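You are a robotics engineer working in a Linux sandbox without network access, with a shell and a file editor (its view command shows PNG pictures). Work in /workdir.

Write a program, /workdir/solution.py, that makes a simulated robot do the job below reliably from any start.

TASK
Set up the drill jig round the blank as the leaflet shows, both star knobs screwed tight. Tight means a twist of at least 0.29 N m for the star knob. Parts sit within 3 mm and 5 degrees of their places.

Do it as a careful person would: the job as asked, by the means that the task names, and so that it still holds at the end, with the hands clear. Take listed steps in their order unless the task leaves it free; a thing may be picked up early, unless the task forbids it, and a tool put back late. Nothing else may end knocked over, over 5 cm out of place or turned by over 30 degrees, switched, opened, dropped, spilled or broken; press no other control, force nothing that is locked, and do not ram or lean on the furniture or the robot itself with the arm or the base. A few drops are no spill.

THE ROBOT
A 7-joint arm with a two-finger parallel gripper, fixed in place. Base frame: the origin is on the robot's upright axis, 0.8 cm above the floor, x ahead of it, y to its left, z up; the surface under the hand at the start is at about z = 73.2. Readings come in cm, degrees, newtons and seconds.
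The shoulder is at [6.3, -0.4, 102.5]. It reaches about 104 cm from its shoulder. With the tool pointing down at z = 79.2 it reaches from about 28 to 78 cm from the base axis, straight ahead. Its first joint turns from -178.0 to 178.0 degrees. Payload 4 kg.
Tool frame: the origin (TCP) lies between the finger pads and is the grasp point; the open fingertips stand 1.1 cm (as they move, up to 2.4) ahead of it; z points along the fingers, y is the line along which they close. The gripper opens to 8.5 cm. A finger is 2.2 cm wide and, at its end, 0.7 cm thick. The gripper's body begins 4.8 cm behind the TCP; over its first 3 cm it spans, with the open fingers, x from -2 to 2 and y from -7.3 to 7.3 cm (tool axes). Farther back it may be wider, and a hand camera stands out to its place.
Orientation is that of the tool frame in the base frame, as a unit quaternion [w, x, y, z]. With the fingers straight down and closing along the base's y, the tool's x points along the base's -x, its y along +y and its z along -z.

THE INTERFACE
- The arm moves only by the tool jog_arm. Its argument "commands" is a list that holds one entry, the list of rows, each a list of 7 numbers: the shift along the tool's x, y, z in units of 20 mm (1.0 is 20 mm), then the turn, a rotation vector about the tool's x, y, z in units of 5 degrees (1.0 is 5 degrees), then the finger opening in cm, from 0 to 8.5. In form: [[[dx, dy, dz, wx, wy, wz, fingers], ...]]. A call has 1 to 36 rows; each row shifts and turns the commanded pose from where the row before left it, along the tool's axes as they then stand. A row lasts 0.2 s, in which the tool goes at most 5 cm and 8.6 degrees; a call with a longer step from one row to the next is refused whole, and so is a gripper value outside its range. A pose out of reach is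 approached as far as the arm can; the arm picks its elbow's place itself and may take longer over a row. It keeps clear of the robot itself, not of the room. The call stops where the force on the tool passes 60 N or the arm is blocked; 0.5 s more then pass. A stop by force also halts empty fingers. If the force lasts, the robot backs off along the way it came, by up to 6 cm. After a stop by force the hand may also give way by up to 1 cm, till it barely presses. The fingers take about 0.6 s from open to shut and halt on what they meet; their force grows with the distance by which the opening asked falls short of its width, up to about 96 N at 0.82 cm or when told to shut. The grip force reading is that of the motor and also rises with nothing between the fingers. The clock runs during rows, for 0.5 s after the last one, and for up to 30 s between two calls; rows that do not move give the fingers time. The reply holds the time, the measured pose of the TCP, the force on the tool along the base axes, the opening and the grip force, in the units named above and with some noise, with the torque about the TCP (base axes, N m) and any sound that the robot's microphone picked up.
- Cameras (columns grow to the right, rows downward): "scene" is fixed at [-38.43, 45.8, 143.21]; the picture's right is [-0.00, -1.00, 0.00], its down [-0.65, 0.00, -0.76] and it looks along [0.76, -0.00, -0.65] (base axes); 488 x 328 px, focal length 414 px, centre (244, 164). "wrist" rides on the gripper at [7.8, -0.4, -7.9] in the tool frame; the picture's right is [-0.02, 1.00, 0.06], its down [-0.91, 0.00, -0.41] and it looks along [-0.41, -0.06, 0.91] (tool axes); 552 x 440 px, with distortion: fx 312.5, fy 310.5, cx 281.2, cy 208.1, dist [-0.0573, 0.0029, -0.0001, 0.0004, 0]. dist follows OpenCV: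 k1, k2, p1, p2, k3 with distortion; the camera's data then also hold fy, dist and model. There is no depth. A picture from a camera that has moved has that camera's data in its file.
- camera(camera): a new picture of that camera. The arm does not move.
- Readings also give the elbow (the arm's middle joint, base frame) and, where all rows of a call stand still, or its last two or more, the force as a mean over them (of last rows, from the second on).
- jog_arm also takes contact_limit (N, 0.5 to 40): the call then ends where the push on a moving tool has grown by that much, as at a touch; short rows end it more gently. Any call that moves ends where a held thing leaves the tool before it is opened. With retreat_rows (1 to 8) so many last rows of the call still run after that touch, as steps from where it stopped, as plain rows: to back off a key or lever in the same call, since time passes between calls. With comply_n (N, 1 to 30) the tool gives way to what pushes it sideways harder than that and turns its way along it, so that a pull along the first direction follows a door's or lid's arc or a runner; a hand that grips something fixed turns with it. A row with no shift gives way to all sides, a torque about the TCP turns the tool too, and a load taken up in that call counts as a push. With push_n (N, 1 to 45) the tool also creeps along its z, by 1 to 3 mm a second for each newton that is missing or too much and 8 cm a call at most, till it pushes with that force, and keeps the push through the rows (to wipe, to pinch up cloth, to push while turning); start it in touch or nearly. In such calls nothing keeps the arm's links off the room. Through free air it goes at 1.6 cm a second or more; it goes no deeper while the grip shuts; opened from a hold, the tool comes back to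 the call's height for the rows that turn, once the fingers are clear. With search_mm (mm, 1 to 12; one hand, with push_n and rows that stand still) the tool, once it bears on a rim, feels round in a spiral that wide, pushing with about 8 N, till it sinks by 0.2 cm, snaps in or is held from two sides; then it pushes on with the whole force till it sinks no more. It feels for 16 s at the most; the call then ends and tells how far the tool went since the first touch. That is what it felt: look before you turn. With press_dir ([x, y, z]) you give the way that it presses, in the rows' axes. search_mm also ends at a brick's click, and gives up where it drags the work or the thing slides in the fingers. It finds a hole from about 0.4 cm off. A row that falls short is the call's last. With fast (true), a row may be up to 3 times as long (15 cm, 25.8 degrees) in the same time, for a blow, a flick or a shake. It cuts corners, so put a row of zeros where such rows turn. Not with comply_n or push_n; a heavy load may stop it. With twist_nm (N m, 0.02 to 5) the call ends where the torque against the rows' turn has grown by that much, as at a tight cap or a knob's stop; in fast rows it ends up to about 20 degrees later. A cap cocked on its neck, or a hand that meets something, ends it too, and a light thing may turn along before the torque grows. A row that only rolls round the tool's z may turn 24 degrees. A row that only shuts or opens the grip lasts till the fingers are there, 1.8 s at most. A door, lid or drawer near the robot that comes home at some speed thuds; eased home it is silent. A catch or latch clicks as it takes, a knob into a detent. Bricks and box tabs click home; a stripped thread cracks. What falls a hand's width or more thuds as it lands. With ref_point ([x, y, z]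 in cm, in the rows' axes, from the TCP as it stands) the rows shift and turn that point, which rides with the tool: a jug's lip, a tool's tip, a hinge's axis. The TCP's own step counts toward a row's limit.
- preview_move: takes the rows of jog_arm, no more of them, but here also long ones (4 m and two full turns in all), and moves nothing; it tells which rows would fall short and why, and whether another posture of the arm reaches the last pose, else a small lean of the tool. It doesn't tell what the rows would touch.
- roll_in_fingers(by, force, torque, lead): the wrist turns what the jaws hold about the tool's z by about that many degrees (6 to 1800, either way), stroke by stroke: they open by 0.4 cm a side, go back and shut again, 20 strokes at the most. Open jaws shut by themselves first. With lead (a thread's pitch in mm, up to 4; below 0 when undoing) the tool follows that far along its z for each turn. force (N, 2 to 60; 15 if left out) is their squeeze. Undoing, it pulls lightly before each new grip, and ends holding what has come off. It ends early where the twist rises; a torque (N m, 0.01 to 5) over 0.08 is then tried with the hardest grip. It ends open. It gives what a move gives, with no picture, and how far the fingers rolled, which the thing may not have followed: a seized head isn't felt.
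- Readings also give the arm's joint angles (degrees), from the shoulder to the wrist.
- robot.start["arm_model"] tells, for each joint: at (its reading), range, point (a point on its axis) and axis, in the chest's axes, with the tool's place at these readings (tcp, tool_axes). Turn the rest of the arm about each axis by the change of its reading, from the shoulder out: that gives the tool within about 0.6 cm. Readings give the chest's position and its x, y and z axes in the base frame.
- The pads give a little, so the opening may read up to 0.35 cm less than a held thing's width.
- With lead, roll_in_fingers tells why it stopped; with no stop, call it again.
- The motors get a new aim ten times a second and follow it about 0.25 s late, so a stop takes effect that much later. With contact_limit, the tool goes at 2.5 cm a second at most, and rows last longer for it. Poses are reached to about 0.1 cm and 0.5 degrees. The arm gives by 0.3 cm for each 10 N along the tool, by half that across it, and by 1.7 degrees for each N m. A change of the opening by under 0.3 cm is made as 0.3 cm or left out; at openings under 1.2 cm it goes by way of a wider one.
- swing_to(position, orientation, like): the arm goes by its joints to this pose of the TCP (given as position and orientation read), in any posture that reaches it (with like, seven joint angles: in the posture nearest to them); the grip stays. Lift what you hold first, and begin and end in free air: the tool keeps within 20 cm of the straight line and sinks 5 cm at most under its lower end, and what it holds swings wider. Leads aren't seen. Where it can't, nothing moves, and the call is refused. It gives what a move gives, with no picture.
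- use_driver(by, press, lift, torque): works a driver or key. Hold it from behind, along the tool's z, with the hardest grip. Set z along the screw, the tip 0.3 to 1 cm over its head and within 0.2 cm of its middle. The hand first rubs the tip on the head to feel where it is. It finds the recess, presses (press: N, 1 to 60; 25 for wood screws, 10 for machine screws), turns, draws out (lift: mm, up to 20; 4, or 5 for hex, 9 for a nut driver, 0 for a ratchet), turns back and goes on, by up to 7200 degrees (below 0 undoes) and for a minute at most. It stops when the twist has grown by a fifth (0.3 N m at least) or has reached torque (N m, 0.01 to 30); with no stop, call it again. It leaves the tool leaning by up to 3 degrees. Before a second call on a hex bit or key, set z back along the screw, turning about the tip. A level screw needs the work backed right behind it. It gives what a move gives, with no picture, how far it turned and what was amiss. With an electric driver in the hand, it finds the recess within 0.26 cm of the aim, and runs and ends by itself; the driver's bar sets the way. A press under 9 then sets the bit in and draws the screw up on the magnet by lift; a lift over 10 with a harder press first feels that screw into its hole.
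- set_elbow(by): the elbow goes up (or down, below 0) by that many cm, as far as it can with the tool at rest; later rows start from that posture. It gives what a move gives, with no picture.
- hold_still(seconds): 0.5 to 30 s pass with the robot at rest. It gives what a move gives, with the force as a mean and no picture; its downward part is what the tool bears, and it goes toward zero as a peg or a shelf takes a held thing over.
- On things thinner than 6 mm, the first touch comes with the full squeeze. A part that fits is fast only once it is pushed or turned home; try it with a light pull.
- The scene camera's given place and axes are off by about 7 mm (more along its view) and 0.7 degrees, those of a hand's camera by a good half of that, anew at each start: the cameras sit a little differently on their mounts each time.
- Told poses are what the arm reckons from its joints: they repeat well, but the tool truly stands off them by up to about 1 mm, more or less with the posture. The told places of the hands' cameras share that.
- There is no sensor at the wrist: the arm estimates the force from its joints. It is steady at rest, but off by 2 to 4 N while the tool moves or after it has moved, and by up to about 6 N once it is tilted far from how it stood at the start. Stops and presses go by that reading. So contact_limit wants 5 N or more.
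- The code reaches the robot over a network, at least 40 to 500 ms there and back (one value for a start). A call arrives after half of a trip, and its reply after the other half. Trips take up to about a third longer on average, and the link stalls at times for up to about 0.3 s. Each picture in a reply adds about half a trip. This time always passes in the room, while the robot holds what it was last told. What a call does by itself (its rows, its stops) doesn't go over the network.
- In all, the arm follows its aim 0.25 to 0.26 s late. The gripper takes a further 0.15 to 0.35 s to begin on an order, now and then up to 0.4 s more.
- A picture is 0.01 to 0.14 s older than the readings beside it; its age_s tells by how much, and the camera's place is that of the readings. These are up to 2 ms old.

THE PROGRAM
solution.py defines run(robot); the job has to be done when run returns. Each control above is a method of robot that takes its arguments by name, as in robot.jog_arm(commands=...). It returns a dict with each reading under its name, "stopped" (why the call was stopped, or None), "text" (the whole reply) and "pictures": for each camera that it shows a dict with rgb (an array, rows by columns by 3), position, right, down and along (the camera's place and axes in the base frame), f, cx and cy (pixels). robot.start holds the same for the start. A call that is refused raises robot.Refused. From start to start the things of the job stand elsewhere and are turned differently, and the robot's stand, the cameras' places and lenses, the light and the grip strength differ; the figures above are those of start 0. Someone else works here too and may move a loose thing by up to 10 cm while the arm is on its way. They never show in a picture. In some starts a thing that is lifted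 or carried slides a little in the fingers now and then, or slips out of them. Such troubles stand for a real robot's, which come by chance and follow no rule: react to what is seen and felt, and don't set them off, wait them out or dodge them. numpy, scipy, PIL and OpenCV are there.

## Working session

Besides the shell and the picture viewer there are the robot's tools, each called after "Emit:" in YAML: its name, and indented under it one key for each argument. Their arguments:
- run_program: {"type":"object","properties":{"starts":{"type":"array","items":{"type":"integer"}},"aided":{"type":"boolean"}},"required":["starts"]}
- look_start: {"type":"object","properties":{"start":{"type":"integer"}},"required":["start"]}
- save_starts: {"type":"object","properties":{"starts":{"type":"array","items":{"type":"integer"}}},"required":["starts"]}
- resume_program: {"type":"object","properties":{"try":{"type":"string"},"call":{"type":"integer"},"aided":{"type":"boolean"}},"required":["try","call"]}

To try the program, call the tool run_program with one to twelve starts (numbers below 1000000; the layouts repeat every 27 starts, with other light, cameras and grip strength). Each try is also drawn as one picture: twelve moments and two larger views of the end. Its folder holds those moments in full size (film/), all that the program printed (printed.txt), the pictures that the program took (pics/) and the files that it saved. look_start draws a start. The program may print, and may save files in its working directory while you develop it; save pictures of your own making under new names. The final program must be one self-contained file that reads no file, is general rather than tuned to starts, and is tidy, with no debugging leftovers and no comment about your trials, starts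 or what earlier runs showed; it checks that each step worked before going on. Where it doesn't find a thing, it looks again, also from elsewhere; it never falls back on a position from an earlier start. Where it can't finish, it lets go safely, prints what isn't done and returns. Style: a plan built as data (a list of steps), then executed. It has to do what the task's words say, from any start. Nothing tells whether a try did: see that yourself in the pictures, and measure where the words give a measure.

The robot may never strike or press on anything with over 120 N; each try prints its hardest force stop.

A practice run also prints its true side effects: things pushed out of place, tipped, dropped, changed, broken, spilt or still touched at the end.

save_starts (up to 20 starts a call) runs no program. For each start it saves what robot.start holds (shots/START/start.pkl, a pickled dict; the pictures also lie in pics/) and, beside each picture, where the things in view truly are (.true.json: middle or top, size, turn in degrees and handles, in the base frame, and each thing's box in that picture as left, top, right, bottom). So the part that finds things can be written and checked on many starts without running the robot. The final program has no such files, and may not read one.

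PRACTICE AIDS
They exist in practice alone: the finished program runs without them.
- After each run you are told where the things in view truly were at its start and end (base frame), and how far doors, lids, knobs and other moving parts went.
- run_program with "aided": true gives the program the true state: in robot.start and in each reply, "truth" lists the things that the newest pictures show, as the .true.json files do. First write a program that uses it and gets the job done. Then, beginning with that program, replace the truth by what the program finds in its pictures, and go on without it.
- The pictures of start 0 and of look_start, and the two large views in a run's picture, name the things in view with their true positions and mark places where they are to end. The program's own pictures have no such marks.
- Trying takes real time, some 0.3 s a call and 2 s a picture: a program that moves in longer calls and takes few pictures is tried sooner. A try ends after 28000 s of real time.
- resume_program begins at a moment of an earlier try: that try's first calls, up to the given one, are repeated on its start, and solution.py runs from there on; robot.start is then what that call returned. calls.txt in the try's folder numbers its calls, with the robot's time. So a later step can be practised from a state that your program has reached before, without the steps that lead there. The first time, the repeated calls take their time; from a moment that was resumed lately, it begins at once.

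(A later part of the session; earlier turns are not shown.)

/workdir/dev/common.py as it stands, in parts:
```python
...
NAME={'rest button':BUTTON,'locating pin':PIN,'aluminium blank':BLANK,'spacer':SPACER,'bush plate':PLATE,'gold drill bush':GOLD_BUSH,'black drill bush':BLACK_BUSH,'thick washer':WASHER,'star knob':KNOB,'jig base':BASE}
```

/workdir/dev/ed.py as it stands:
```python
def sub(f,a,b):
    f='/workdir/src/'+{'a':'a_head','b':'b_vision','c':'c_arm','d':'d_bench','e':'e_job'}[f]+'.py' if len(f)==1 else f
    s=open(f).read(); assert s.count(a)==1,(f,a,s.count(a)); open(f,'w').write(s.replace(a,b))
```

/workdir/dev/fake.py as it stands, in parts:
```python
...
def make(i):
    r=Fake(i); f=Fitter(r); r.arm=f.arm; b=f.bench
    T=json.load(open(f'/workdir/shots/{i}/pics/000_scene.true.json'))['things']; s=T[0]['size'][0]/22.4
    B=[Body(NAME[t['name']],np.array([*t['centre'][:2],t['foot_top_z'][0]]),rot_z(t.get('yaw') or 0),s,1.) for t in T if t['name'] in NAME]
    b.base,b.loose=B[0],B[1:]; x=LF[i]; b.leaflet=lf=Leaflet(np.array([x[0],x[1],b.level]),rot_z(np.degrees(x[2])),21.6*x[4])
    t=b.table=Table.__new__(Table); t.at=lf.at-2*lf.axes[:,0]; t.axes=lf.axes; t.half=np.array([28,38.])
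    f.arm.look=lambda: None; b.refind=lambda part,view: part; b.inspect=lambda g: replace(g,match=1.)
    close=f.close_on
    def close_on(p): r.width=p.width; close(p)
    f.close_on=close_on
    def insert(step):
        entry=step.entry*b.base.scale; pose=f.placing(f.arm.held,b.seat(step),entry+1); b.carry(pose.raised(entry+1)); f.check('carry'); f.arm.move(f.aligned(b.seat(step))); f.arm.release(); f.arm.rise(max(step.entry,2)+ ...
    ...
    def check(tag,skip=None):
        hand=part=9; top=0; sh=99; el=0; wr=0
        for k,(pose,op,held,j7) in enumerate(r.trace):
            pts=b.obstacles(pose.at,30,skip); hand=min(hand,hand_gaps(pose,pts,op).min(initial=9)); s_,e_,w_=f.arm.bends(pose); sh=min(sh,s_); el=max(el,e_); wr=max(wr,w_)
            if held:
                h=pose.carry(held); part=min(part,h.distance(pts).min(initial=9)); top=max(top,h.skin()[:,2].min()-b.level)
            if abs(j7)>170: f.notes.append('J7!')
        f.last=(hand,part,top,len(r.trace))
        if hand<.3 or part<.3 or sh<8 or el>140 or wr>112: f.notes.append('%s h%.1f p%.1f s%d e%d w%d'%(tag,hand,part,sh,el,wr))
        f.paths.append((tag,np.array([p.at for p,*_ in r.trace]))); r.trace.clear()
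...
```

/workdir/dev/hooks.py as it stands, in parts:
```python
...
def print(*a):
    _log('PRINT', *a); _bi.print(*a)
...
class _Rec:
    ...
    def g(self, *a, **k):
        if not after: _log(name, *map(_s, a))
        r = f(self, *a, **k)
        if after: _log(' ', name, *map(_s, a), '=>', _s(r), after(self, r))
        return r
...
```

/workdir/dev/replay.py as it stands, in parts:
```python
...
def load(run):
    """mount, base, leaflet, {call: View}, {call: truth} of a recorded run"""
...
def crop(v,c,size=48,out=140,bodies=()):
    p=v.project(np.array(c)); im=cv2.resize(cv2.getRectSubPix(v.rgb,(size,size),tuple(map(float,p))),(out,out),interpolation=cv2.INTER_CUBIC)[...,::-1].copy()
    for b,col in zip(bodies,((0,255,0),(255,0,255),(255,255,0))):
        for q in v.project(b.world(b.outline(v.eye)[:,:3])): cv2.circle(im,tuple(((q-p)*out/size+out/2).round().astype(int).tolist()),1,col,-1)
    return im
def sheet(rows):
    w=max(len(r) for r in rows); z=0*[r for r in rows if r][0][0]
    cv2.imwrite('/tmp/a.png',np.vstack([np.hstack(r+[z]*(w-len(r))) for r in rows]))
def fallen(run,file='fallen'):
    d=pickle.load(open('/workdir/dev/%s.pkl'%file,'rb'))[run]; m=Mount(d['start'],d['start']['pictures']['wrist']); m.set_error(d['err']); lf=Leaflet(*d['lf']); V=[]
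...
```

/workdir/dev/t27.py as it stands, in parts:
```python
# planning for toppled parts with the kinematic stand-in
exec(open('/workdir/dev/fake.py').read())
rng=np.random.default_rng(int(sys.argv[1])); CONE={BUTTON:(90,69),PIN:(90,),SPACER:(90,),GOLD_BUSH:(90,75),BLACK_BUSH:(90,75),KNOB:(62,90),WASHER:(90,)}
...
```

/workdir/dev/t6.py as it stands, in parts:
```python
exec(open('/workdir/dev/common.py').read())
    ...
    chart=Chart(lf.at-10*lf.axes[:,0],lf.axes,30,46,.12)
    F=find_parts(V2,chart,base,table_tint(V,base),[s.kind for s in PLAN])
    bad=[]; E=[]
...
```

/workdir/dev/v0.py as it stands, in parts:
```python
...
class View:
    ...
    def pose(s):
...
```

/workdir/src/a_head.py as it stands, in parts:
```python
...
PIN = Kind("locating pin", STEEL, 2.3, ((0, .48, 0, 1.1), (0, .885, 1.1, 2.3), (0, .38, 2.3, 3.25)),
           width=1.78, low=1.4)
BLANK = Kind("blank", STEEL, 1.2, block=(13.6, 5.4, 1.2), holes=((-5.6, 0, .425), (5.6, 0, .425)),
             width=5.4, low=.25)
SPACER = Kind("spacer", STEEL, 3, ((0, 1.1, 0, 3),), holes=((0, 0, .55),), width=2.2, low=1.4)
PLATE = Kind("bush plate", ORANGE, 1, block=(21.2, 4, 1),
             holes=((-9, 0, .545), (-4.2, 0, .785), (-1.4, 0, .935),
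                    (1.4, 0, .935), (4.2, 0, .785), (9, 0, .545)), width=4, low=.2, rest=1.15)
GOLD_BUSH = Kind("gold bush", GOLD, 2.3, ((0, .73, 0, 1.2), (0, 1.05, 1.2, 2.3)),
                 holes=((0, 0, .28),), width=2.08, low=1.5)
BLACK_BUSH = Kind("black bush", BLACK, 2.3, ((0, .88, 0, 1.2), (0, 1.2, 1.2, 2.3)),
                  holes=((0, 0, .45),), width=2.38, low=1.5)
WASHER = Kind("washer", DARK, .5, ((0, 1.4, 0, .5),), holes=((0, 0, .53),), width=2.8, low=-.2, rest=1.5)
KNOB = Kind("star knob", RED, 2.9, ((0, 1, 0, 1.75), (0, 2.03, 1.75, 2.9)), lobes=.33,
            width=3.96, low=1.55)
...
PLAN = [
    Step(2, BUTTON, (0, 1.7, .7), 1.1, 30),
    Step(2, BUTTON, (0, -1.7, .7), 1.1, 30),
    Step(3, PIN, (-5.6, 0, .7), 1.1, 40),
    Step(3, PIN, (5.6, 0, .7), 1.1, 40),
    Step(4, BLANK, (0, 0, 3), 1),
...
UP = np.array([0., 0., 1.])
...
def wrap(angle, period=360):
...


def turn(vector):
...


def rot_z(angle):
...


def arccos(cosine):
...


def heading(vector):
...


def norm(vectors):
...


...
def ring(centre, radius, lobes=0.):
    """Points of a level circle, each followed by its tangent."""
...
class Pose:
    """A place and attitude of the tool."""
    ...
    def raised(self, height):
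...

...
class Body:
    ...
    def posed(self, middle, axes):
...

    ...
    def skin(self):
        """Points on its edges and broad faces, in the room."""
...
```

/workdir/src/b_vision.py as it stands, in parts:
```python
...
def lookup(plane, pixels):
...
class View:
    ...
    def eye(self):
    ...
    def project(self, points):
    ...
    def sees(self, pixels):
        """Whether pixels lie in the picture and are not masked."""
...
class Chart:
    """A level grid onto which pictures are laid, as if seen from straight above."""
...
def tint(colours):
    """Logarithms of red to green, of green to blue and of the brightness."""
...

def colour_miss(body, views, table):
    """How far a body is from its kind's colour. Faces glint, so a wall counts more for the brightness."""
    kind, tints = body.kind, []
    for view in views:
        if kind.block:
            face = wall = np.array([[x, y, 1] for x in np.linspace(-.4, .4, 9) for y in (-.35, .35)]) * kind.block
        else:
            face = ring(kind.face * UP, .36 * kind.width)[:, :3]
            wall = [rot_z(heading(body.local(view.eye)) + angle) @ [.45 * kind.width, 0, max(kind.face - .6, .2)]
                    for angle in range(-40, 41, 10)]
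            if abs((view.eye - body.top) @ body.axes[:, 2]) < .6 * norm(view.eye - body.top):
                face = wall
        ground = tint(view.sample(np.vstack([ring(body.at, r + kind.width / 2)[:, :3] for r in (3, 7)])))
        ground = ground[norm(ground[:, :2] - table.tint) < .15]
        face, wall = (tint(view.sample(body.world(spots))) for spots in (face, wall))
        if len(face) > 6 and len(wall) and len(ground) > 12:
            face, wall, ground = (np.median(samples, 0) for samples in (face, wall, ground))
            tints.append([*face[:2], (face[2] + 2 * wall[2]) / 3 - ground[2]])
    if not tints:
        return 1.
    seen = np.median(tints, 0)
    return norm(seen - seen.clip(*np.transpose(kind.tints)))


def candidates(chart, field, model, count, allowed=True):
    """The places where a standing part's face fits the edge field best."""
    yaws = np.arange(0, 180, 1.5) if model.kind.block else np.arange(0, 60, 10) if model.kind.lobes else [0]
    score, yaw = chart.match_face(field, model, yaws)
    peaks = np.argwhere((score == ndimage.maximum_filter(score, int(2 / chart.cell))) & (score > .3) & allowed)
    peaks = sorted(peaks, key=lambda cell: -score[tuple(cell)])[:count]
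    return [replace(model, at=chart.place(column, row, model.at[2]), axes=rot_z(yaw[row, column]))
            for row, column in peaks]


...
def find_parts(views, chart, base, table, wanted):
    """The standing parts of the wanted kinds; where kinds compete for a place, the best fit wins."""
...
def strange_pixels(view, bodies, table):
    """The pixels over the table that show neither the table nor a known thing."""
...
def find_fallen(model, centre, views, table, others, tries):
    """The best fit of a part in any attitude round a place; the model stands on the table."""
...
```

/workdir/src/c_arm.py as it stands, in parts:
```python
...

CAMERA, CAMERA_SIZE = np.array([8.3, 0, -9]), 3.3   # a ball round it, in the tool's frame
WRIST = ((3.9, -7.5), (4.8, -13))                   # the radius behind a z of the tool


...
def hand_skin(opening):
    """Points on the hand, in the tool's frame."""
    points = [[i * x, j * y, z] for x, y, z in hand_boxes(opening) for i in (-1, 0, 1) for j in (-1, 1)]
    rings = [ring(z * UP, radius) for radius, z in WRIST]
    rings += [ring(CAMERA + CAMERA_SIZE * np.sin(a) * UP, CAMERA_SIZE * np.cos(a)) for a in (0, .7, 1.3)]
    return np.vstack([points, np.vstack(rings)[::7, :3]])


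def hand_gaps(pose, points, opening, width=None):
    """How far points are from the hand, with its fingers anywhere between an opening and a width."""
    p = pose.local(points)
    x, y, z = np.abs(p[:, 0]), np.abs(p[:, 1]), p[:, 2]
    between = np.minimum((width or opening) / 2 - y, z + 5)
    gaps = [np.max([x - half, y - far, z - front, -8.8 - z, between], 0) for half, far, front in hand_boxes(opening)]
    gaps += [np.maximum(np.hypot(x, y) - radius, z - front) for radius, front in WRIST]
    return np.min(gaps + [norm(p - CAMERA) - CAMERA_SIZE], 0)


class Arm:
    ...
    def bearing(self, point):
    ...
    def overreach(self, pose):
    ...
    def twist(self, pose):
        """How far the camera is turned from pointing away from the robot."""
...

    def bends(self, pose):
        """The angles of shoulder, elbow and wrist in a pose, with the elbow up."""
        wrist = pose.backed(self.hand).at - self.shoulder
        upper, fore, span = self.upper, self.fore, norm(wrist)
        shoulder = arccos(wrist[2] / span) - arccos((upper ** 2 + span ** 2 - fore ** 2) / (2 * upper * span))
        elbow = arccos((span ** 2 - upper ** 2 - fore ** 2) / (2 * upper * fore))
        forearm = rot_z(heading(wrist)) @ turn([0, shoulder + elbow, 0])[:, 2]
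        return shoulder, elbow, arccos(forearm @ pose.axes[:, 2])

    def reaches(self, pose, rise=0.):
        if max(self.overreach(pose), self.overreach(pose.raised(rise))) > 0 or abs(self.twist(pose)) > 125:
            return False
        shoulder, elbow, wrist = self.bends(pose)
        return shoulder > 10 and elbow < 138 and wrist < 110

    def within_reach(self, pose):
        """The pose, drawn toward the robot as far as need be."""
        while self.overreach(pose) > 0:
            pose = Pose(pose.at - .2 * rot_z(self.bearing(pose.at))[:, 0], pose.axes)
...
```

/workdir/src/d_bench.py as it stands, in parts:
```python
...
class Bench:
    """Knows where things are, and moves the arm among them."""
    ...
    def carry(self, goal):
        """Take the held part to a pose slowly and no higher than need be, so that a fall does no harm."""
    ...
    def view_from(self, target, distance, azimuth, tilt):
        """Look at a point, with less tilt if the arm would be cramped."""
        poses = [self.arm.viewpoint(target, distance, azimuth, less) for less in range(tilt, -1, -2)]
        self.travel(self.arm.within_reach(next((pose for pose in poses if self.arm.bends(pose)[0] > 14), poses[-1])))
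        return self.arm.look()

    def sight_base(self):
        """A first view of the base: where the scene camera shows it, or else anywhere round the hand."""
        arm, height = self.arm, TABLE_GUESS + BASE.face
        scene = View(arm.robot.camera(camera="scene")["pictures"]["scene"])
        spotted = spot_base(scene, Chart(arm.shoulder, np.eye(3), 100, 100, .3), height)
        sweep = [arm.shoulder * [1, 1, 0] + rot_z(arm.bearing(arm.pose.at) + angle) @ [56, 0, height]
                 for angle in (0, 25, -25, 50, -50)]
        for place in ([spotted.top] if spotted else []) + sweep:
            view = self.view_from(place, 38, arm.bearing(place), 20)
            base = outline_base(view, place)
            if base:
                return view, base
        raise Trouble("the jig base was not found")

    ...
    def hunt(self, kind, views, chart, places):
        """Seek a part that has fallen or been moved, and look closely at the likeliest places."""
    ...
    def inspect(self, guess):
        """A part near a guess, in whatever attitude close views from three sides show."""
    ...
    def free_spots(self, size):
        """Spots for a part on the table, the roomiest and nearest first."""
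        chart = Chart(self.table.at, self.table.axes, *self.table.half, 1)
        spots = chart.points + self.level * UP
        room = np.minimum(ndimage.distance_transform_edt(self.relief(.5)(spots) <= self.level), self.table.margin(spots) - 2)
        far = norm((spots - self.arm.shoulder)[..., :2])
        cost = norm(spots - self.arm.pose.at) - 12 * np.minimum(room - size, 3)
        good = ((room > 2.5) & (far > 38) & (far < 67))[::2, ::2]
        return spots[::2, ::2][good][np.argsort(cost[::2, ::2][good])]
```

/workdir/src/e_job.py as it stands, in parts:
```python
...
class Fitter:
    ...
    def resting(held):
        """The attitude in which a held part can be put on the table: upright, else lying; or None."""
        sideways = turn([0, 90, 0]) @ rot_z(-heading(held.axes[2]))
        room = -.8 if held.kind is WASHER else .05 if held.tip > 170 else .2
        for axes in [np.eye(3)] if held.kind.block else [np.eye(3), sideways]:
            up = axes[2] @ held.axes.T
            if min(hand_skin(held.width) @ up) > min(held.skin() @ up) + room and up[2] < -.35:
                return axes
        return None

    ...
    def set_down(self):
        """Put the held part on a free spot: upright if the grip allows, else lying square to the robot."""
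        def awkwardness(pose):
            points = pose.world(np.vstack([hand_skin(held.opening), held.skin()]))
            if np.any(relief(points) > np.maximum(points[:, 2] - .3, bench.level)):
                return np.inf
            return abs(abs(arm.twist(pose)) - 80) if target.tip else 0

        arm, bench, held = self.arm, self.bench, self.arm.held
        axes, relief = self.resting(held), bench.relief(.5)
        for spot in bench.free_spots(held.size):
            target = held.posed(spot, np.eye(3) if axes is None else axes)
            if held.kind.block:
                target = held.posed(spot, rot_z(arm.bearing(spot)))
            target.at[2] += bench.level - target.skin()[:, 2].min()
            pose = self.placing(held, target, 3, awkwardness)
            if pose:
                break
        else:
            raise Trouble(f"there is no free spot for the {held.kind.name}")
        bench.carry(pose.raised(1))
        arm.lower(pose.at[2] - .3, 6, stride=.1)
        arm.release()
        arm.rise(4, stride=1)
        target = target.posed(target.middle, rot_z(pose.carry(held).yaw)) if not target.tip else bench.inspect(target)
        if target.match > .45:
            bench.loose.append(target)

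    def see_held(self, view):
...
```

View /tmp/a.png

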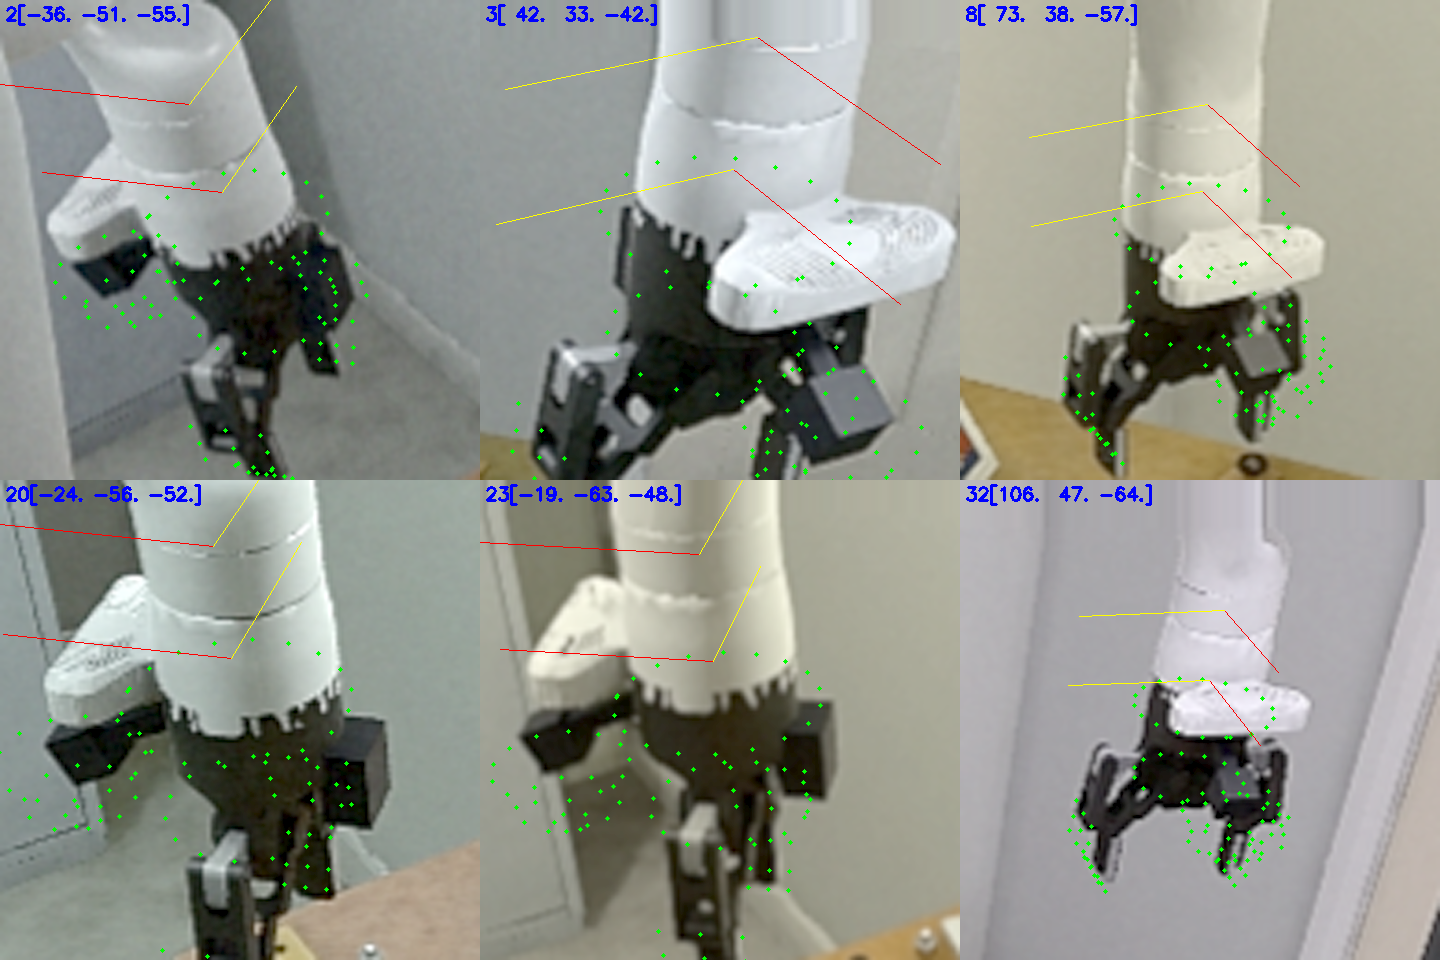

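```bash
cd /workdir && python3 - <<'EOF'
exec(open('dev/ed.py').read())
sub('c',"""CAMERA, CAMERA_SIZE = np.array([8.3, 0, -9]), 3.3   # a ball round it, in the tool's frame
WRIST = ((3.9, -7.5), (4.8, -13))                   # the radius behind a z of the tool
""","""WRIST = ((3.9, -7.5), (4.8, -13))   # its radius behind a z of the tool
BUMPS = (((8.3, 0, -9), 3), ((6, 3, -13.5), 2.4), ((6, -3, -13.5), 2.4), ((-3.6, 0, -9.3), 2.8))  # balls round the cameras and a plug
""")
sub('c',"""    rings += [ring(CAMERA + CAMERA_SIZE * np.sin(a) * UP, CAMERA_SIZE * np.cos(a)) for a in (0, .7, 1.3)]
""","""    rings += [ring(centre + size * np.sin(a) * UP, size * np.cos(a)) for centre, size in BUMPS for a in (.2, .8)]
""")
sub('c',"""    return np.min(gaps + [norm(p - CAMERA) - CAMERA_SIZE], 0)""","""    return np.min(gaps + [norm(p - centre) - size for centre, size in BUMPS], 0)""")
sub('c',"shoulder > 10 and elbow < 138 and wrist < 110","shoulder > 10 and elbow < 134 and wrist < 106")
sub('e',"""        room = -.8 if held.kind is WASHER else .05 if held.tip > 170 else .2
        for axes in [np.eye(3)] if held.kind.block else [np.eye(3), sideways]:
            up = axes[2] @ held.axes.T
            if min(hand_skin(held.width) @ up) > min(held.skin() @ up) + room and up[2] < -.35:
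""","""        for axes in [np.eye(3)] if held.kind.block else [np.eye(3), sideways]:
            up = axes[2] @ held.axes.T
            fall = .7 if held.kind is WASHER or axes is sideways else -.05
            if min(held.skin() @ up) < min(hand_skin(held.width) @ up) + fall and up[2] < -.35:
""")
sub('e',"""            return abs(abs(arm.twist(pose)) - 80) if target.tip else 0
""","""            askew = abs(abs(wrap(heading(pose.carry(held).axes[:, 2]) - arm.bearing(pose.at))) - 110) * bool(target.tip)
            return askew if askew < 30 else np.inf
""")
EOF
export OMP_NUM_THREADS=1 OPENBLAS_NUM_THREADS=1; (python3 dev/t27.py 3 70 > /tmp/o1 2>&1 &  python3 dev/t27.py 4 70 >/tmp/o2 2>&1; wait); cat /tmp/o1 /tmp/o2 | grep -E "TROUBLE|lying.*lying|h-|p-|J7|Error|e14[4-9]|e1[56]|w11[6-9]|w12" | cut -c1-250
```

```text
18 star knob tip 62 r70 dir-12 gap0.4 t76,STAGE-lying r68 d-65 g3.5,t92,STAGE-lying r68 d-65 g3.5,t92,STAGE-lying r68 d-64 g3.5,t52,STAGE,t0 93s cpu12
25 gold bush tip 180 r75 dir67 gap4.7 t132,STAGE-lying r68 d-65 g5.0,pick h1.9 p9.0 s64 e39 w123,t64,STAGE,t0 64s cpu2
6 washer tip 90 r41 dir119 gap9.8 pick h6.7 p9.0 s3 e150 w79,t44,STAGE,pick h2.0 p9.0 s26 e108 w112,t0 44s cpu3
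7 spacer tip 90 r66 dir16 gap4.0 t88,STAGE-lying r62 d-56 g3.8,pick h0.4 p9.0 s45 e68 w117,t56,STAGE,t0 61s cpu2
3 rest button tip 180 r68 dir61 gap8.5 pick h1.7 p9.0 s7 e117 w79,t132,STAGE-lying r65 d-37 g6.9,t92,STAGE-lying r65 d-37 g6.9,t92,STAGE-lying r66 d-37 g5.9,t48,STAGE,t0 101s cpu4
3 washer tip 90 r63 dir-55 gap1.1 pick h0.6 p9.0 s7 e93 w79,t104,STAGE-lying r62 d-77 g3.6,t88,STAGE-lying r62 d-77 g3.6,t88,STAGE-lying r62 d-77 g3.6,t88,STAGE-lying r62 d-77 g3.6,t88,STAGE-lying r62 d-77 g3.6,t88,STAGE-lying r62 d-77 g3.6,TROUBLE n
13 gold bush tip 90 r68 dir109 gap-0.3 t92,STAGE-lying r65 d0 g4.1,t92,STAGE-lying r65 d0 g4.1,t92,STAGE-lying r65 d0 g3.7,t76,STAGE-lying r65 d0 g4.1,t92,STAGE-lying r65 d0 g4.1,t92,STAGE-lying r65 d0 g3.7,TROUBLE no grip suits the gold bush 120s cp
22 black bush tip 90 r82 dir60 gap1.3 t112,STAGE-lying r70 d-32 g6.6,t88,STAGE-lying r70 d-32 g6.6,t88,STAGE-lying r70 d-32 g6.6,t88,STAGE-lying r70 d-32 g6.7,t64,STAGE,t0 129s cpu4
23 washer tip 90 r61 dir165 gap11.1 t44,STAGE,pick h9.0 p9.0 s39 e84 w116,t0 47s cpu1
21 gold bush tip 180 r70 dir-135 gap6.4 t132,STAGE-lying r68 d-60 g5.0,pick h0.1 p9.0 s66 e37 w123,t64,STAGE,t0 64s cpu3
20 washer tip 90 r57 dir136 gap4.8 t92,STAGE-lying r57 d-46 g4.8,pick h3.2 p9.0 s38 e83 w119,t48,STAGE,t0 63s cpu3
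11 washer tip 90 r75 dir-20 gap3.9 t88,STAGE-lying r70 d-36 g6.0,t88,STAGE-lying r70 d-36 g6.0,t88,STAGE-lying r70 d-36 g6.0,t88,STAGE-lying r70 d-36 g6.0,t88,STAGE-lying r70 d-36 g6.0,t88,STAGE-lying r70 d-36 g6.0,TROUBLE no grip suits the washer 11
8 washer tip 90 r57 dir75 gap6.2 pick h-0.0 p9.0 s14 e124 w85,t44,STAGE,pick h1.7 p9.0 s38 e86 w113,t0 48s cpu3
25 gold bush tip 180 r78 dir-32 gap5.9 t132,STAGE-lying r68 d-65 g5.1,pick h1.8 p9.0 s68 e29 w122,t52,STAGE,t0 63s cpu3
2 black bush tip 90 r69 dir-146 gap3.2 t92,STAGE-lying r60 d-81 g4.7,t88,STAGE-lying r60 d-81 g4.7,t88,STAGE-lying r60 d-81 g4.7,t44,STAGE,t0 97s cpu8
8 rest button tip 90 r68 dir39 gap0.0 t88,STAGE-lying r67 d-19 g5.3,t88,STAGE-lying r67 d-19 g5.3,t88,STAGE-lying r67 d-19 g5.3,t88,STAGE-lying r67 d-19 g5.3,t88,STAGE-lying r67 d-19 g5.5,t64,STAGE,TROUBLE no grip suits the rest button 120s cpu8
9 locating pin tip 90 r69 dir-163 gap1.3 t84,STAGE-lying r67 d-61 g2.3,t92,STAGE-lying r67 d-61 g2.3,t88,STAGE-lying r67 d-61 g2.3,t92,STAGE-lying r67 d-61 g2.3,t92,STAGE-lying r67 d-61 g2.3,t92,STAGE-lying r67 d-61 g2.3,TROUBLE no grip suits the loc
12 washer tip 90 r52 dir-87 gap11.6 t36,STAGE,pick h4.9 p9.0 s35 e91 w117,t0 37s cpu2
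3 locating pin tip 90 r65 dir67 gap0.7 pick h0.4 p9.0 s7 e95 w79,t92,STAGE-lying r65 d-46 g3.7,t92,STAGE-lying r65 d-46 g3.7,t92,STAGE-lying r65 d-46 g3.7,t88,STAGE-lying r65 d-46 g3.7,t92,STAGE-lying r65 d-46 g3.7,t92,STAGE-lying r65 d-46 g3.7,TROUB
24 gold bush tip 180 r70 dir132 gap7.7 t132,STAGE-lying r68 d-49 g4.9,pick h1.1 p9.0 s57 e49 w113,t88,STAGE-lying r70 d-48 g4.9,t88,STAGE-lying r70 d-48 g4.9,t88,STAGE-lying r70 d-48 g4.8,t64,STAGE,t0 119s cpu5
4 black bush tip 180 r74 dir136 gap5.5 t136,stage h-0.0 p2.8 s50 e99 w90,STAGE-lying r68 d-45 g2.6,pick h1.5 p9.0 s56 e51 w113,t88,STAGE-lying r68 d-45 g2.6,t88,STAGE-lying r68 d-45 g2.5,t68,STAGE,t0 111s cpu5
3 washer tip 90 r51 dir155 gap3.2 pick h2.6 p9.0 s7 e150 w79,t24,STAGE,t0 40s cpu1
1 rest button tip 180 r57 dir49 gap2.1 t132,STAGE-lying r55 d-83 g3.8,pick h1.1 p9.0 s47 e73 w124,t60,STAGE,t0 66s cpu3
23 gold bush tip 180 r68 dir54 gap16.3 t132,STAGE-lying r67 d-80 g12.8,pick h6.5 p9.0 s69 e25 w125,t60,STAGE,t0 65s cpu3
4 gold bush tip 180 r50 dir-27 gap17.3 pick h8.5 p9.0 s15 e103 w116,t136,STAGE-lying r49 d11 g17.2,pick h9.0 p9.0 s27 e101 w114,t48,STAGE,t0 72s cpu3
3 gold bush tip 180 r70 dir169 gap-0.5 pick h1.9 p9.0 s7 e114 w79,t132,STAGE-lying r68 d-41 g3.6,t88,STAGE-lying r68 d-41 g3.6,t88,STAGE-lying r68 d-41 g3.6,t88,STAGE-lying r68 d-41 g3.6,t88,STAGE-lying r68 d-41 g3.6,t88,STAGE-lying r68 d-41 g3.9,TRO
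10 star knob tip 180 r59 dir18 gap5.0 t136,STAGE-lying r56 d-20 g4.9,pick h2.1 p9.0 s60 e53 w116,t56,STAGE,t0 59s cpu4
```

```bash
cd /workdir && python3 - <<'EOF'
exec(open('dev/ed.py').read())
sub('c','''    def bends(self, pose):
        """The angles of shoulder, elbow and wrist in a pose, with the elbow up."""
''','''    def cramp(self, pose):
        """By how many degrees shoulder, elbow or wrist would bend too far, with the elbow up."""
''')
sub('c','''        return shoulder, elbow, arccos(forearm @ pose.axes[:, 2])

    def reaches(self, pose, rise=0.):
        if max(self.overreach(pose), self.overreach(pose.raised(rise))) > 0 or abs(self.twist(pose)) > 125:
            return False
        shoulder, elbow, wrist = self.bends(pose)
        return shoulder > 10 and elbow < 134 and wrist < 106

    def within_reach(self, pose):
        """The pose, drawn toward the robot as far as need be."""
''','''        return max(6 - shoulder, elbow - 139, arccos(forearm @ pose.axes[:, 2]) - 111)

    def reaches(self, pose, rise=0.):
        near = max(self.overreach(pose), self.overreach(pose.raised(rise))) <= 0
        return near and abs(self.twist(pose)) < 125 and self.cramp(pose) < -5

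    def within_reach(self, pose):
        """The pose, tilted less and drawn toward the robot as far as need be."""
        while self.cramp(pose) > 0 and pose.axes[2, 2] > -.99:
            pose = Pose(pose.at, turn(2 * np.cross(UP, pose.axes[:, 2])) @ pose.axes)
''')
sub('d',"self.arm.bends(pose)[0] > 14","self.arm.cramp(pose) < -8")
sub('e',"""        target = target.posed(target.middle, rot_z(pose.carry(held).yaw)) if not target.tip else bench.inspect(target)
        if target.match > .45:
            bench.loose.append(target)
""","""        part = bench.inspect(pose.carry(held)) if target.tip else pose.carry(held)
        if part.match > .45:
            bench.loose.append(part)
""")
sub('dev/fake.py',"s_,e_,w_=f.arm.bends(pose); sh=min(sh,s_); el=max(el,e_); wr=max(wr,w_)","el=max(el,f.arm.cramp(pose))")
sub('dev/fake.py',"sh<8 or el>140 or wr>112: f.notes.append('%s h%.1f p%.1f s%d e%d w%d'%(tag,hand,part,sh,el,wr))","el>2: f.notes.append('%s h%.1f p%.1f %s'%(tag,hand,part,'CRAMP%d'%el*int(el>2)))")
EOF
export OMP_NUM_THREADS=1 OPENBLAS_NUM_THREADS=1; (python3 dev/t27.py 3 70 > /tmp/o1 2>&1 &  python3 dev/t27.py 4 70 >/tmp/o2 2>&1; wait); cat /tmp/o1 /tmp/o2 | grep -E "TROUBLE|lying.*lying|h-|p-|J7|Error|CRAMP" | cut -c1-250; cat /tmp/o1 /tmp/o2 | wc -l
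```

```text
24 washer tip 90 r78 dir57 gap3.6 t96,STAGE-lying r71 d-108 g6.2,t92,STAGE-lying r71 d-108 g6.2,t92,STAGE-lying r71 d-108 g6.2,t92,STAGE-lying r71 d-108 g6.2,t92,STAGE-lying r71 d-108 g6.2,t92,STAGE-lying r71 d-108 g6.2,TROUBLE no grip suits the wash
26 spacer tip 90 r87 dir-90 gap6.3 TROUBLE the spacer cannot be reached 0s cpu0
25 washer tip 90 r69 dir-105 gap-0.1 t92,STAGE-lying r69 d-107 g6.4,t92,STAGE-lying r69 d-107 g6.4,t92,STAGE-lying r69 d-107 g6.4,t92,STAGE-lying r69 d-107 g6.4,t92,STAGE-lying r69 d-107 g6.4,t92,STAGE-lying r69 d-107 g6.4,TROUBLE no grip suits the w
3 locating pin tip 90 r67 dir109 gap1.8 pick h-0.1 p9.0 ,t76,STAGE-lying r67 d-134 g1.6,t88,STAGE-lying r67 d122 g2.2,t44,STAGE,t0 82s cpu3
11 star knob tip 62 r85 dir111 gap2.4 t44,stage h-0.4 p-0.6 ,STAGE,t0 49s cpu2
24 gold bush tip 180 r75 dir-37 gap1.7 TROUBLE the gold bush cannot be reached 0s cpu1
16 gold bush tip 180 r90 dir-90 gap1.8 TROUBLE the gold bush cannot be reached 0s cpu1
14 locating pin tip 90 r60 dir-40 gap2.1 pick h-0.1 p9.0 ,t64,stage h0.3 p2.1 ,STAGE,t0 40s cpu1
16 star knob tip 180 r80 dir-29 gap4.5 t136,STAGE-lying r70 d96 g6.1,t92,STAGE-lying r70 d110 g6.7,t44,STAGE,t0 80s cpu8
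8 washer tip 90 r57 dir75 gap6.2 pick h-0.0 p9.0 ,t44,STAGE,t0 48s cpu3
6 black bush tip 180 r61 dir-41 gap3.7 t136,STAGE-lying r62 d115 g4.9,t68,stage h-0.0 p3.3 ,STAGE,t0 69s cpu5
8 locating pin tip 90 r81 dir98 gap6.8 TROUBLE the locating pin cannot be reached 0s cpu0
140
```

```bash
cd /workdir && sed -i 's/(far > 38) & (far < 67)/(far > 38) \& (far < 65)/' src/d_bench.py && sed -i 's/table_tint(V,base)/Table(V2,chart,base)/' dev/t6.py && cat dev/t24.py && python3 - <<'EOF'
import pickle
F=pickle.load(open('dev/fallen.pkl','rb'))
for r,d in F.items(): print(r,d.keys(),len(d['P']),[(t['name'].split()[-1],t.get('tilt')) for t in d['T'] if (t.get('tilt') or 0)>3],len(d['T']))
EOF
export OMP_NUM_THREADS=1 OPENBLAS_NUM_THREADS=1; python3 dev/t6.py
```

```text
exec(open('/workdir/dev/replay.py').read())
cv2.setNumThreads(1); ims=[]
for run in sys.argv[2:]:
    base,lf,tt,V,C,T=fallen(run)
    chart=Chart(lf.at-10*lf.axes[:,0],lf.axes,30,46,.12); show=Chart(lf.at-14*lf.axes[:,0],lf.axes,20,44,.1); im=mosaic(show,V,base.at[2]+1.2)
    c=lambda p:tuple((((p-show.points[0,0])@show.axes)[:2]/show.cell).round().astype(int).tolist())
    F=[b for b in find_parts(V,chart,base,tt,[s.kind for s in PLAN])]; border=find_border(V,chart,base.at[2],tt)
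    for p in border: cv2.circle(im,c(p),2,(255,255,0),-1)
    for b in F: cv2.putText(im,'%s%.0f'%(b.kind.name.split()[-1][:3],100*b.match),c(b.at),0,.4,(0,255,0),1)
    for kind,col in ((BUTTON,(255,0,255)),(PIN,(255,255,0)),(GOLD_BUSH,(0,255,255)),(KNOB,(255,255,255))):
        t0=time.time(); P,S=spot_colour(replace(base,kind=kind),V,chart,[base]+F,tt,border)
        for p,s in zip(P[:6],S): cv2.circle(im,c(p),14,col,1); cv2.putText(im,'%.0f z%.0f'%(100*s,p[2]-base.at[2]),tuple(np.add(c(p),(14,-6 if kind is PIN else 10)).tolist()),0,.42,col,1)
    print(run,time.time()-t0); ims.append(im)
cv2.imwrite(sys.argv[1],np.hstack(ims))
011/0 dict_keys(['start', 'err', 'base', 'lf', 'tt', 'P', 'T']) 37 [('pin', 90), ('button', 180), ('bush', 75), ('bush', 90)] 16
011/1 dict_keys(['start', 'err', 'base', 'lf', 'tt', 'P', 'T']) 36 [('button', 180), ('pin', 90), ('button', 69), ('bush', 98), ('bush', 75), ('spacer', 90), ('knob', 62), ('knob', 62)] 17
011/9 dict_keys(['start', 'err', 'base', 'lf', 'tt', 'P', 'T']) 20 [] 0
011/17 dict_keys(['start', 'err', 'base', 'lf', 'tt', 'P', 'T']) 11 [] 0
010/2 dict_keys(['start', 'err', 'base', 'lf', 'tt', 'P', 'T']) 8 [('pin', 90)] 16
010/3 dict_keys(['start', 'err', 'base', 'lf', 'tt', 'P', 'T']) 8 [('button', 90)] 16
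010/8 dict_keys(['start', 'err', 'base', 'lf', 'tt', 'P', 'T']) 8 [('pin', 90)] 16
0 16 min 0.76 star knob margin 0.19 locating pin false 0.53 blank [0.12 0.15] [('star knob', '?', '0.79')] 12.4s
1 16 min 0.65 star knob margin 0.26 locating pin false 0.50 blank [0.13 0.15] [] 12.4s
10 16 min 0.73 locating pin margin 0.23 locating pin false 0.50 bush plate [0.11 0.12] [('star knob', '?', '0.80')] 13.8s
11 16 min 0.72 star knob margin 0.23 black bush false 0.53 bush plate [0.12 0.12] [('star knob', '?', '0.72')] 13.1s
14 16 min 0.68 locating pin margin 0.08 black bush false 0.48 bush plate [0.13 0.19] [('star knob', '?', '0.70')] 13.6s
15 16 min 0.70 star knob margin 0.19 locating pin false 0.48 bush plate [0.13 0.11] [('star knob', '?', '0.75')] 13.2s
16 16 min 0.72 star knob margin 0.25 locating pin false 0.49 bush plate [0.14 0.16] [('star knob', '?', '0.80')] 14.2s
2 16 min 0.70 star knob margin 0.14 black bush false 0.51 bush plate [0.23 0.06] [('star knob', '?', '0.74')] 13.5s
22 16 min 0.66 star knob margin 0.20 locating pin false 0.48 bush plate [0.09 0.11] [('star knob', '?', '0.76')] 14.1s
26 16 min 0.66 locating pin margin 0.22 locating pin false 0.46 bush plate [0.16 0.24] [('star knob', '?', '0.70')] 12.6s
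3 16 min 0.68 black bush margin 0.13 black bush false 0.43 bush plate [0.41 0.18] [('star knob', '?', '0.71')] 11.6s
5 16 min 0.67 star knob margin 0.19 black bush false 0.44 bush plate [0.13 0.15] [('star knob', '?', '0.67')] 11.4s
```

```bash
cd /workdir && cat > dev/t28.py <<'EOF'
# hunt on the recorded surveys: one part at a time is taken as lost, the others are known
exec(open('/workdir/dev/replay.py').read())
cv2.setNumThreads(1)
for run in sys.argv[1:]:
    base,lf,table,V,C,T=fallen(run); chart=Chart(lf.at-10*lf.axes[:,0],lf.axes,30,46,.12)
    b=Bench(None); b.base,b.leaflet,b.table=base,lf,table
    F=find_parts(V,chart,base,table,[s.kind for s in PLAN]); T=[t for t in T if t['name'] in NAME and t['name']!='jig base' and t['centre'][2]>60]
    good=[f for f in F if any(NAME[t['name']] is f.kind and (t.get('tilt') or 0)<3 and norm(f.at[:2]-t['centre'][:2])<.6 for t in T)]
    lost=[t for t in T if (t.get('tilt') or 0)>3 or not any(norm(f.at[:2]-t['centre'][:2])<.6 for f in good)]
    if run in('010/2','010/3'): lost+=[next(t for t in T if NAME[t['name']] is k and t not in lost) for k in (BLANK,PLATE,WASHER,KNOB,SPACER,GOLD_BUSH,BLACK_BUSH)]
    for t in lost:
        kind=NAME[t['name']]; b.loose=[f for f in good if norm(f.at[:2]-t['centre'][:2])>.6]; out=[]; t0=time.time()
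        def inspect(g):
            u=min(T,key=lambda u:norm(g.middle-u['centre'])); d=norm(g.middle-u['centre']); ok=d<1.5 and NAME[u['name']] is kind
            out.append('%s m%.2f t%d d%.1f'%('OK' if ok else u['name'] if d<2 else 'none',g.match,g.tip,d)); return replace(g,match=.8 if ok else .3)
        b.inspect=inspect; b.hunt(kind,V,chart,[f.middle for f in F if f not in b.loose])
        print(run,t['name'],t.get('tilt'),'z%.1f'%(t['foot_top_z'][0]-base.at[2]),out,'%.0fs'%(time.time()-t0),flush=True)
EOF
export OMP_NUM_THREADS=1 OPENBLAS_NUM_THREADS=1; (python3 dev/t28.py 011/0 010/2 010/8 > /tmp/o1 2>&1 &  python3 dev/t28.py 011/1 010/3 >/tmp/o2 2>&1; wait); cat /tmp/o1 /tmp/o2 | cut -c1-250
```

```text
011/0 locating pin 90 z-0.2 ['none m0.70 t1 d6.9', 'OK m0.62 t159 d0.7'] 12s
011/0 rest button 180 z0.0 ['OK m0.83 t177 d0.2'] 5s
011/0 gold drill bush 75 z-0.5 ['OK m0.81 t75 d0.1'] 11s
010/2 locating pin 90 z-0.2 ['OK m0.88 t2 d0.7'] 12s
010/2 rest button 0 z0.9 ['none m0.07 t130 d5.1', 'none m0.07 t90 d13.7', 'none m0.03 t91 d16.3'] 10s
010/2 locating pin 0 z0.9 ['OK m0.88 t2 d0.7'] 12s
010/2 rest button 0 z0.9 ['none m0.07 t130 d5.1', 'none m0.07 t90 d13.7', 'none m0.03 t91 d16.3'] 10s
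010/2 aluminium blank 0 z0.1 ['OK m0.99 t0 d0.1'] 34s
010/2 bush plate 0 z1.3 ['OK m1.00 t0 d0.1'] 21s
010/2 thick washer 0 z1.5 ['OK m0.90 t1 d0.1'] 7s
010/2 star knob 0 z0.1 ['none m0.82 t11 d4.7', 'OK m0.76 t9 d0.3'] 18s
010/2 spacer 0 z0.1 ['OK m0.84 t0 d0.1'] 7s
010/2 gold drill bush 0 z0.1 ['OK m0.90 t1 d0.0'] 13s
010/2 black drill bush 0 z0.1 ['OK m0.81 t3 d0.2'] 12s
010/8 locating pin 90 z1.9 ['OK m0.88 t4 d0.3'] 11s
010/8 rest button 0 z0.8 ['OK m0.96 t3 d0.2'] 9s
010/8 locating pin 2 z0.8 ['OK m0.88 t4 d0.3'] 11s
010/8 rest button 0 z0.8 ['OK m0.96 t3 d0.2'] 9s
011/1 rest button 180 z0.1 ['OK m0.75 t70 d0.1'] 8s
011/1 locating pin 90 z-0.0 ['spacer m0.59 t166 d1.3', 'spacer m0.58 t165 d1.2', 'OK m0.57 t76 d0.5'] 12s
011/1 rest button 69 z-0.7 ['OK m0.75 t70 d0.1'] 8s
011/1 black drill bush 98 z-0.1 ['OK m0.69 t95 d0.2'] 8s
011/1 gold drill bush 75 z-0.6 ['OK m0.75 t72 d0.1'] 11s
011/1 spacer 90 z-0.1 ['OK m0.64 t91 d0.5'] 7s
011/1 star knob 62 z-0.9 ['OK m0.80 t58 d0.2'] 7s
010/3 rest button 90 z-0.4 ['OK m0.69 t89 d0.3'] 8s
010/3 aluminium blank 0 z-0.1 ['OK m0.70 t0 d0.2'] 12s
010/3 bush plate 0 z1.1 ['OK m0.69 t1 d0.2'] 20s
010/3 thick washer 0 z1.4 ['OK m0.77 t17 d0.3'] 7s
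010/3 star knob 0 z-0.1 ['none m0.81 t7 d18.2', 'OK m0.68 t14 d0.5'] 19s
010/3 spacer 0 z-0.1 ['OK m0.76 t2 d0.3'] 8s
010/3 gold drill bush 0 z-0.1 ['OK m0.65 t11 d0.5'] 12s
010/3 black drill bush 0 z-0.1 ['OK m0.70 t4 d0.4'] 10s
```

```bash
cd /workdir && cat > /tmp/t.py <<'EOF'
exec(open('/workdir/dev/replay.py').read())
rows=[]
base,lf,table,V,C,T=fallen('010/2')
for t in T:
    if t['name']=='rest button':
        c=np.array(t['centre']); vs=[v for v in V if v.sees(v.project(c))][:7]; rows.append([crop(v,c) for v in vs])
        for v in vs:
            p=v.project(c+.7*UP); tt=tint(v.image); tt[...,2]-=np.median(tt[...,2][v.clear>0]); print(lookup(tt,p),lookup(strange_pixels(v,[base],table),p),end=' ')
        print()
base,lf,table,V,C,T=fallen('011/0'); chart=Chart(lf.at-10*lf.axes[:,0],lf.axes,30,46,.12)
F=find_parts(V,chart,base,table,[s.kind for s in PLAN])
for f in F:
    if f.kind is PIN:
        print(f.at,f.match); rows.append([crop(v,f.middle) for v in V+C if v.sees(v.project(f.middle))][:8])
sheet(rows)
EOF
python3 /tmp/t.py
```

```text
[-0.08 -0.14 -0.27] True [-0.12 -0.16 -0.74] False [-0.11 -0.11 -0.64] True [-0.05 -0.1  -0.1 ] True [-0.09 -0.12 -0.14] True [-0.1  -0.15 -0.52] True [-0.15 -0.16 -0.5 ] True 
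[-0.08 -0.12 -0.21] True [-0.11 -0.15 -0.44] True [-0.08 -0.11  0.07] True 
[22.8  51.44 73.19] 0.8611465258849998
[51.33 39.38 73.19] 0.6193728607666914
```

View /tmp/a.png

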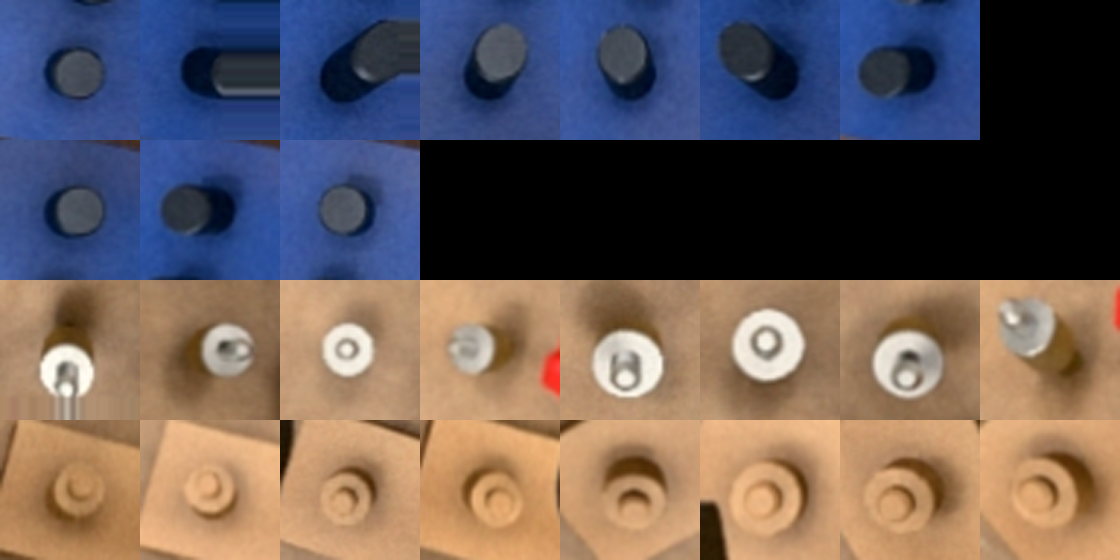

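```bash
cd /workdir && cat > /tmp/t.py <<'EOF'
exec(open('/workdir/dev/replay.py').read())
import inspect as I
src=open('/workdir/src/b_vision.py').read(); a=src.index('def colour_miss'); b=src.index('def candidates')
exec(src[a:b].replace('def colour_miss','def cm2').replace('return norm(seen - seen.clip(*np.transpose(kind.tints)))','return seen - seen.clip(*np.transpose(kind.tints))'))
for run in sys.argv[1:]:
    base,lf,table,V,C,T=fallen(run)
    for t in T:
        if (t.get('tilt') or 0)>3 and t['centre'][2]>60:
            c=np.array(t['centre']); o=[]
            for W in (V,C):
                if not W: continue
                b=find_fallen(replace(base,kind=NAME[t['name']]),c,W,table,[base],8)
                vs=sorted(W,key=lambda view:(not view.sees(view.project(c)),norm(view.eye-c)))[:3]
                o.append('m%.2f t%d %s'%(b.match,b.tip,cm2(b,vs,table)))
            print(run,t['name'],t['tilt'],*o,flush=True)
EOF
export OMP_NUM_THREADS=1 OPENBLAS_NUM_THREADS=1; (python3 /tmp/t.py 011/0 010/2 010/8 010/3 > /tmp/o1 2>&1 &  python3 /tmp/t.py 011/1  >/tmp/o2 2>&1; wait); cat /tmp/o1 /tmp/o2 | cut -c1-250
```

```text
011/0 locating pin 90 m0.69 t32 [0. 0. 0.] m0.81 t92 [0. 0. 0.]
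011/0 rest button 180 m0.82 t177 [0.07 0.   0.  ] m0.89 t177 [0.02 0.   0.  ]
011/0 gold drill bush 75 m0.81 t78 [0. 0. 0.] m0.88 t75 [0. 0. 0.]
010/2 locating pin 90 m0.74 t82 [0. 0. 0.]
010/8 locating pin 90 m0.78 t89 [0. 0. 0.]
010/3 rest button 90 m0.69 t90 [0.  0.  0.3]
011/1 rest button 180 m0.75 t175 [0. 0. 0.] m0.81 t177 [0. 0. 0.]
011/1 locating pin 90 m0.55 t76 [0. 0. 0.] m0.63 t72 [0. 0. 0.]
011/1 rest button 69 m0.74 t70 [0. 0. 0.] m0.71 t69 [0. 0. 0.]
011/1 black drill bush 98 m0.67 t94 [0. 0. 0.] m0.64 t98 [0. 0. 0.]
011/1 gold drill bush 75 m0.75 t74 [0. 0. 0.] m0.70 t74 [0. 0. 0.]
011/1 spacer 90 m0.65 t83 [0. 0. 0.] m0.79 t88 [0. 0. 0.]
011/1 star knob 62 m0.79 t58 [0. 0. 0.] m0.75 t57 [0. 0. 0.]
```

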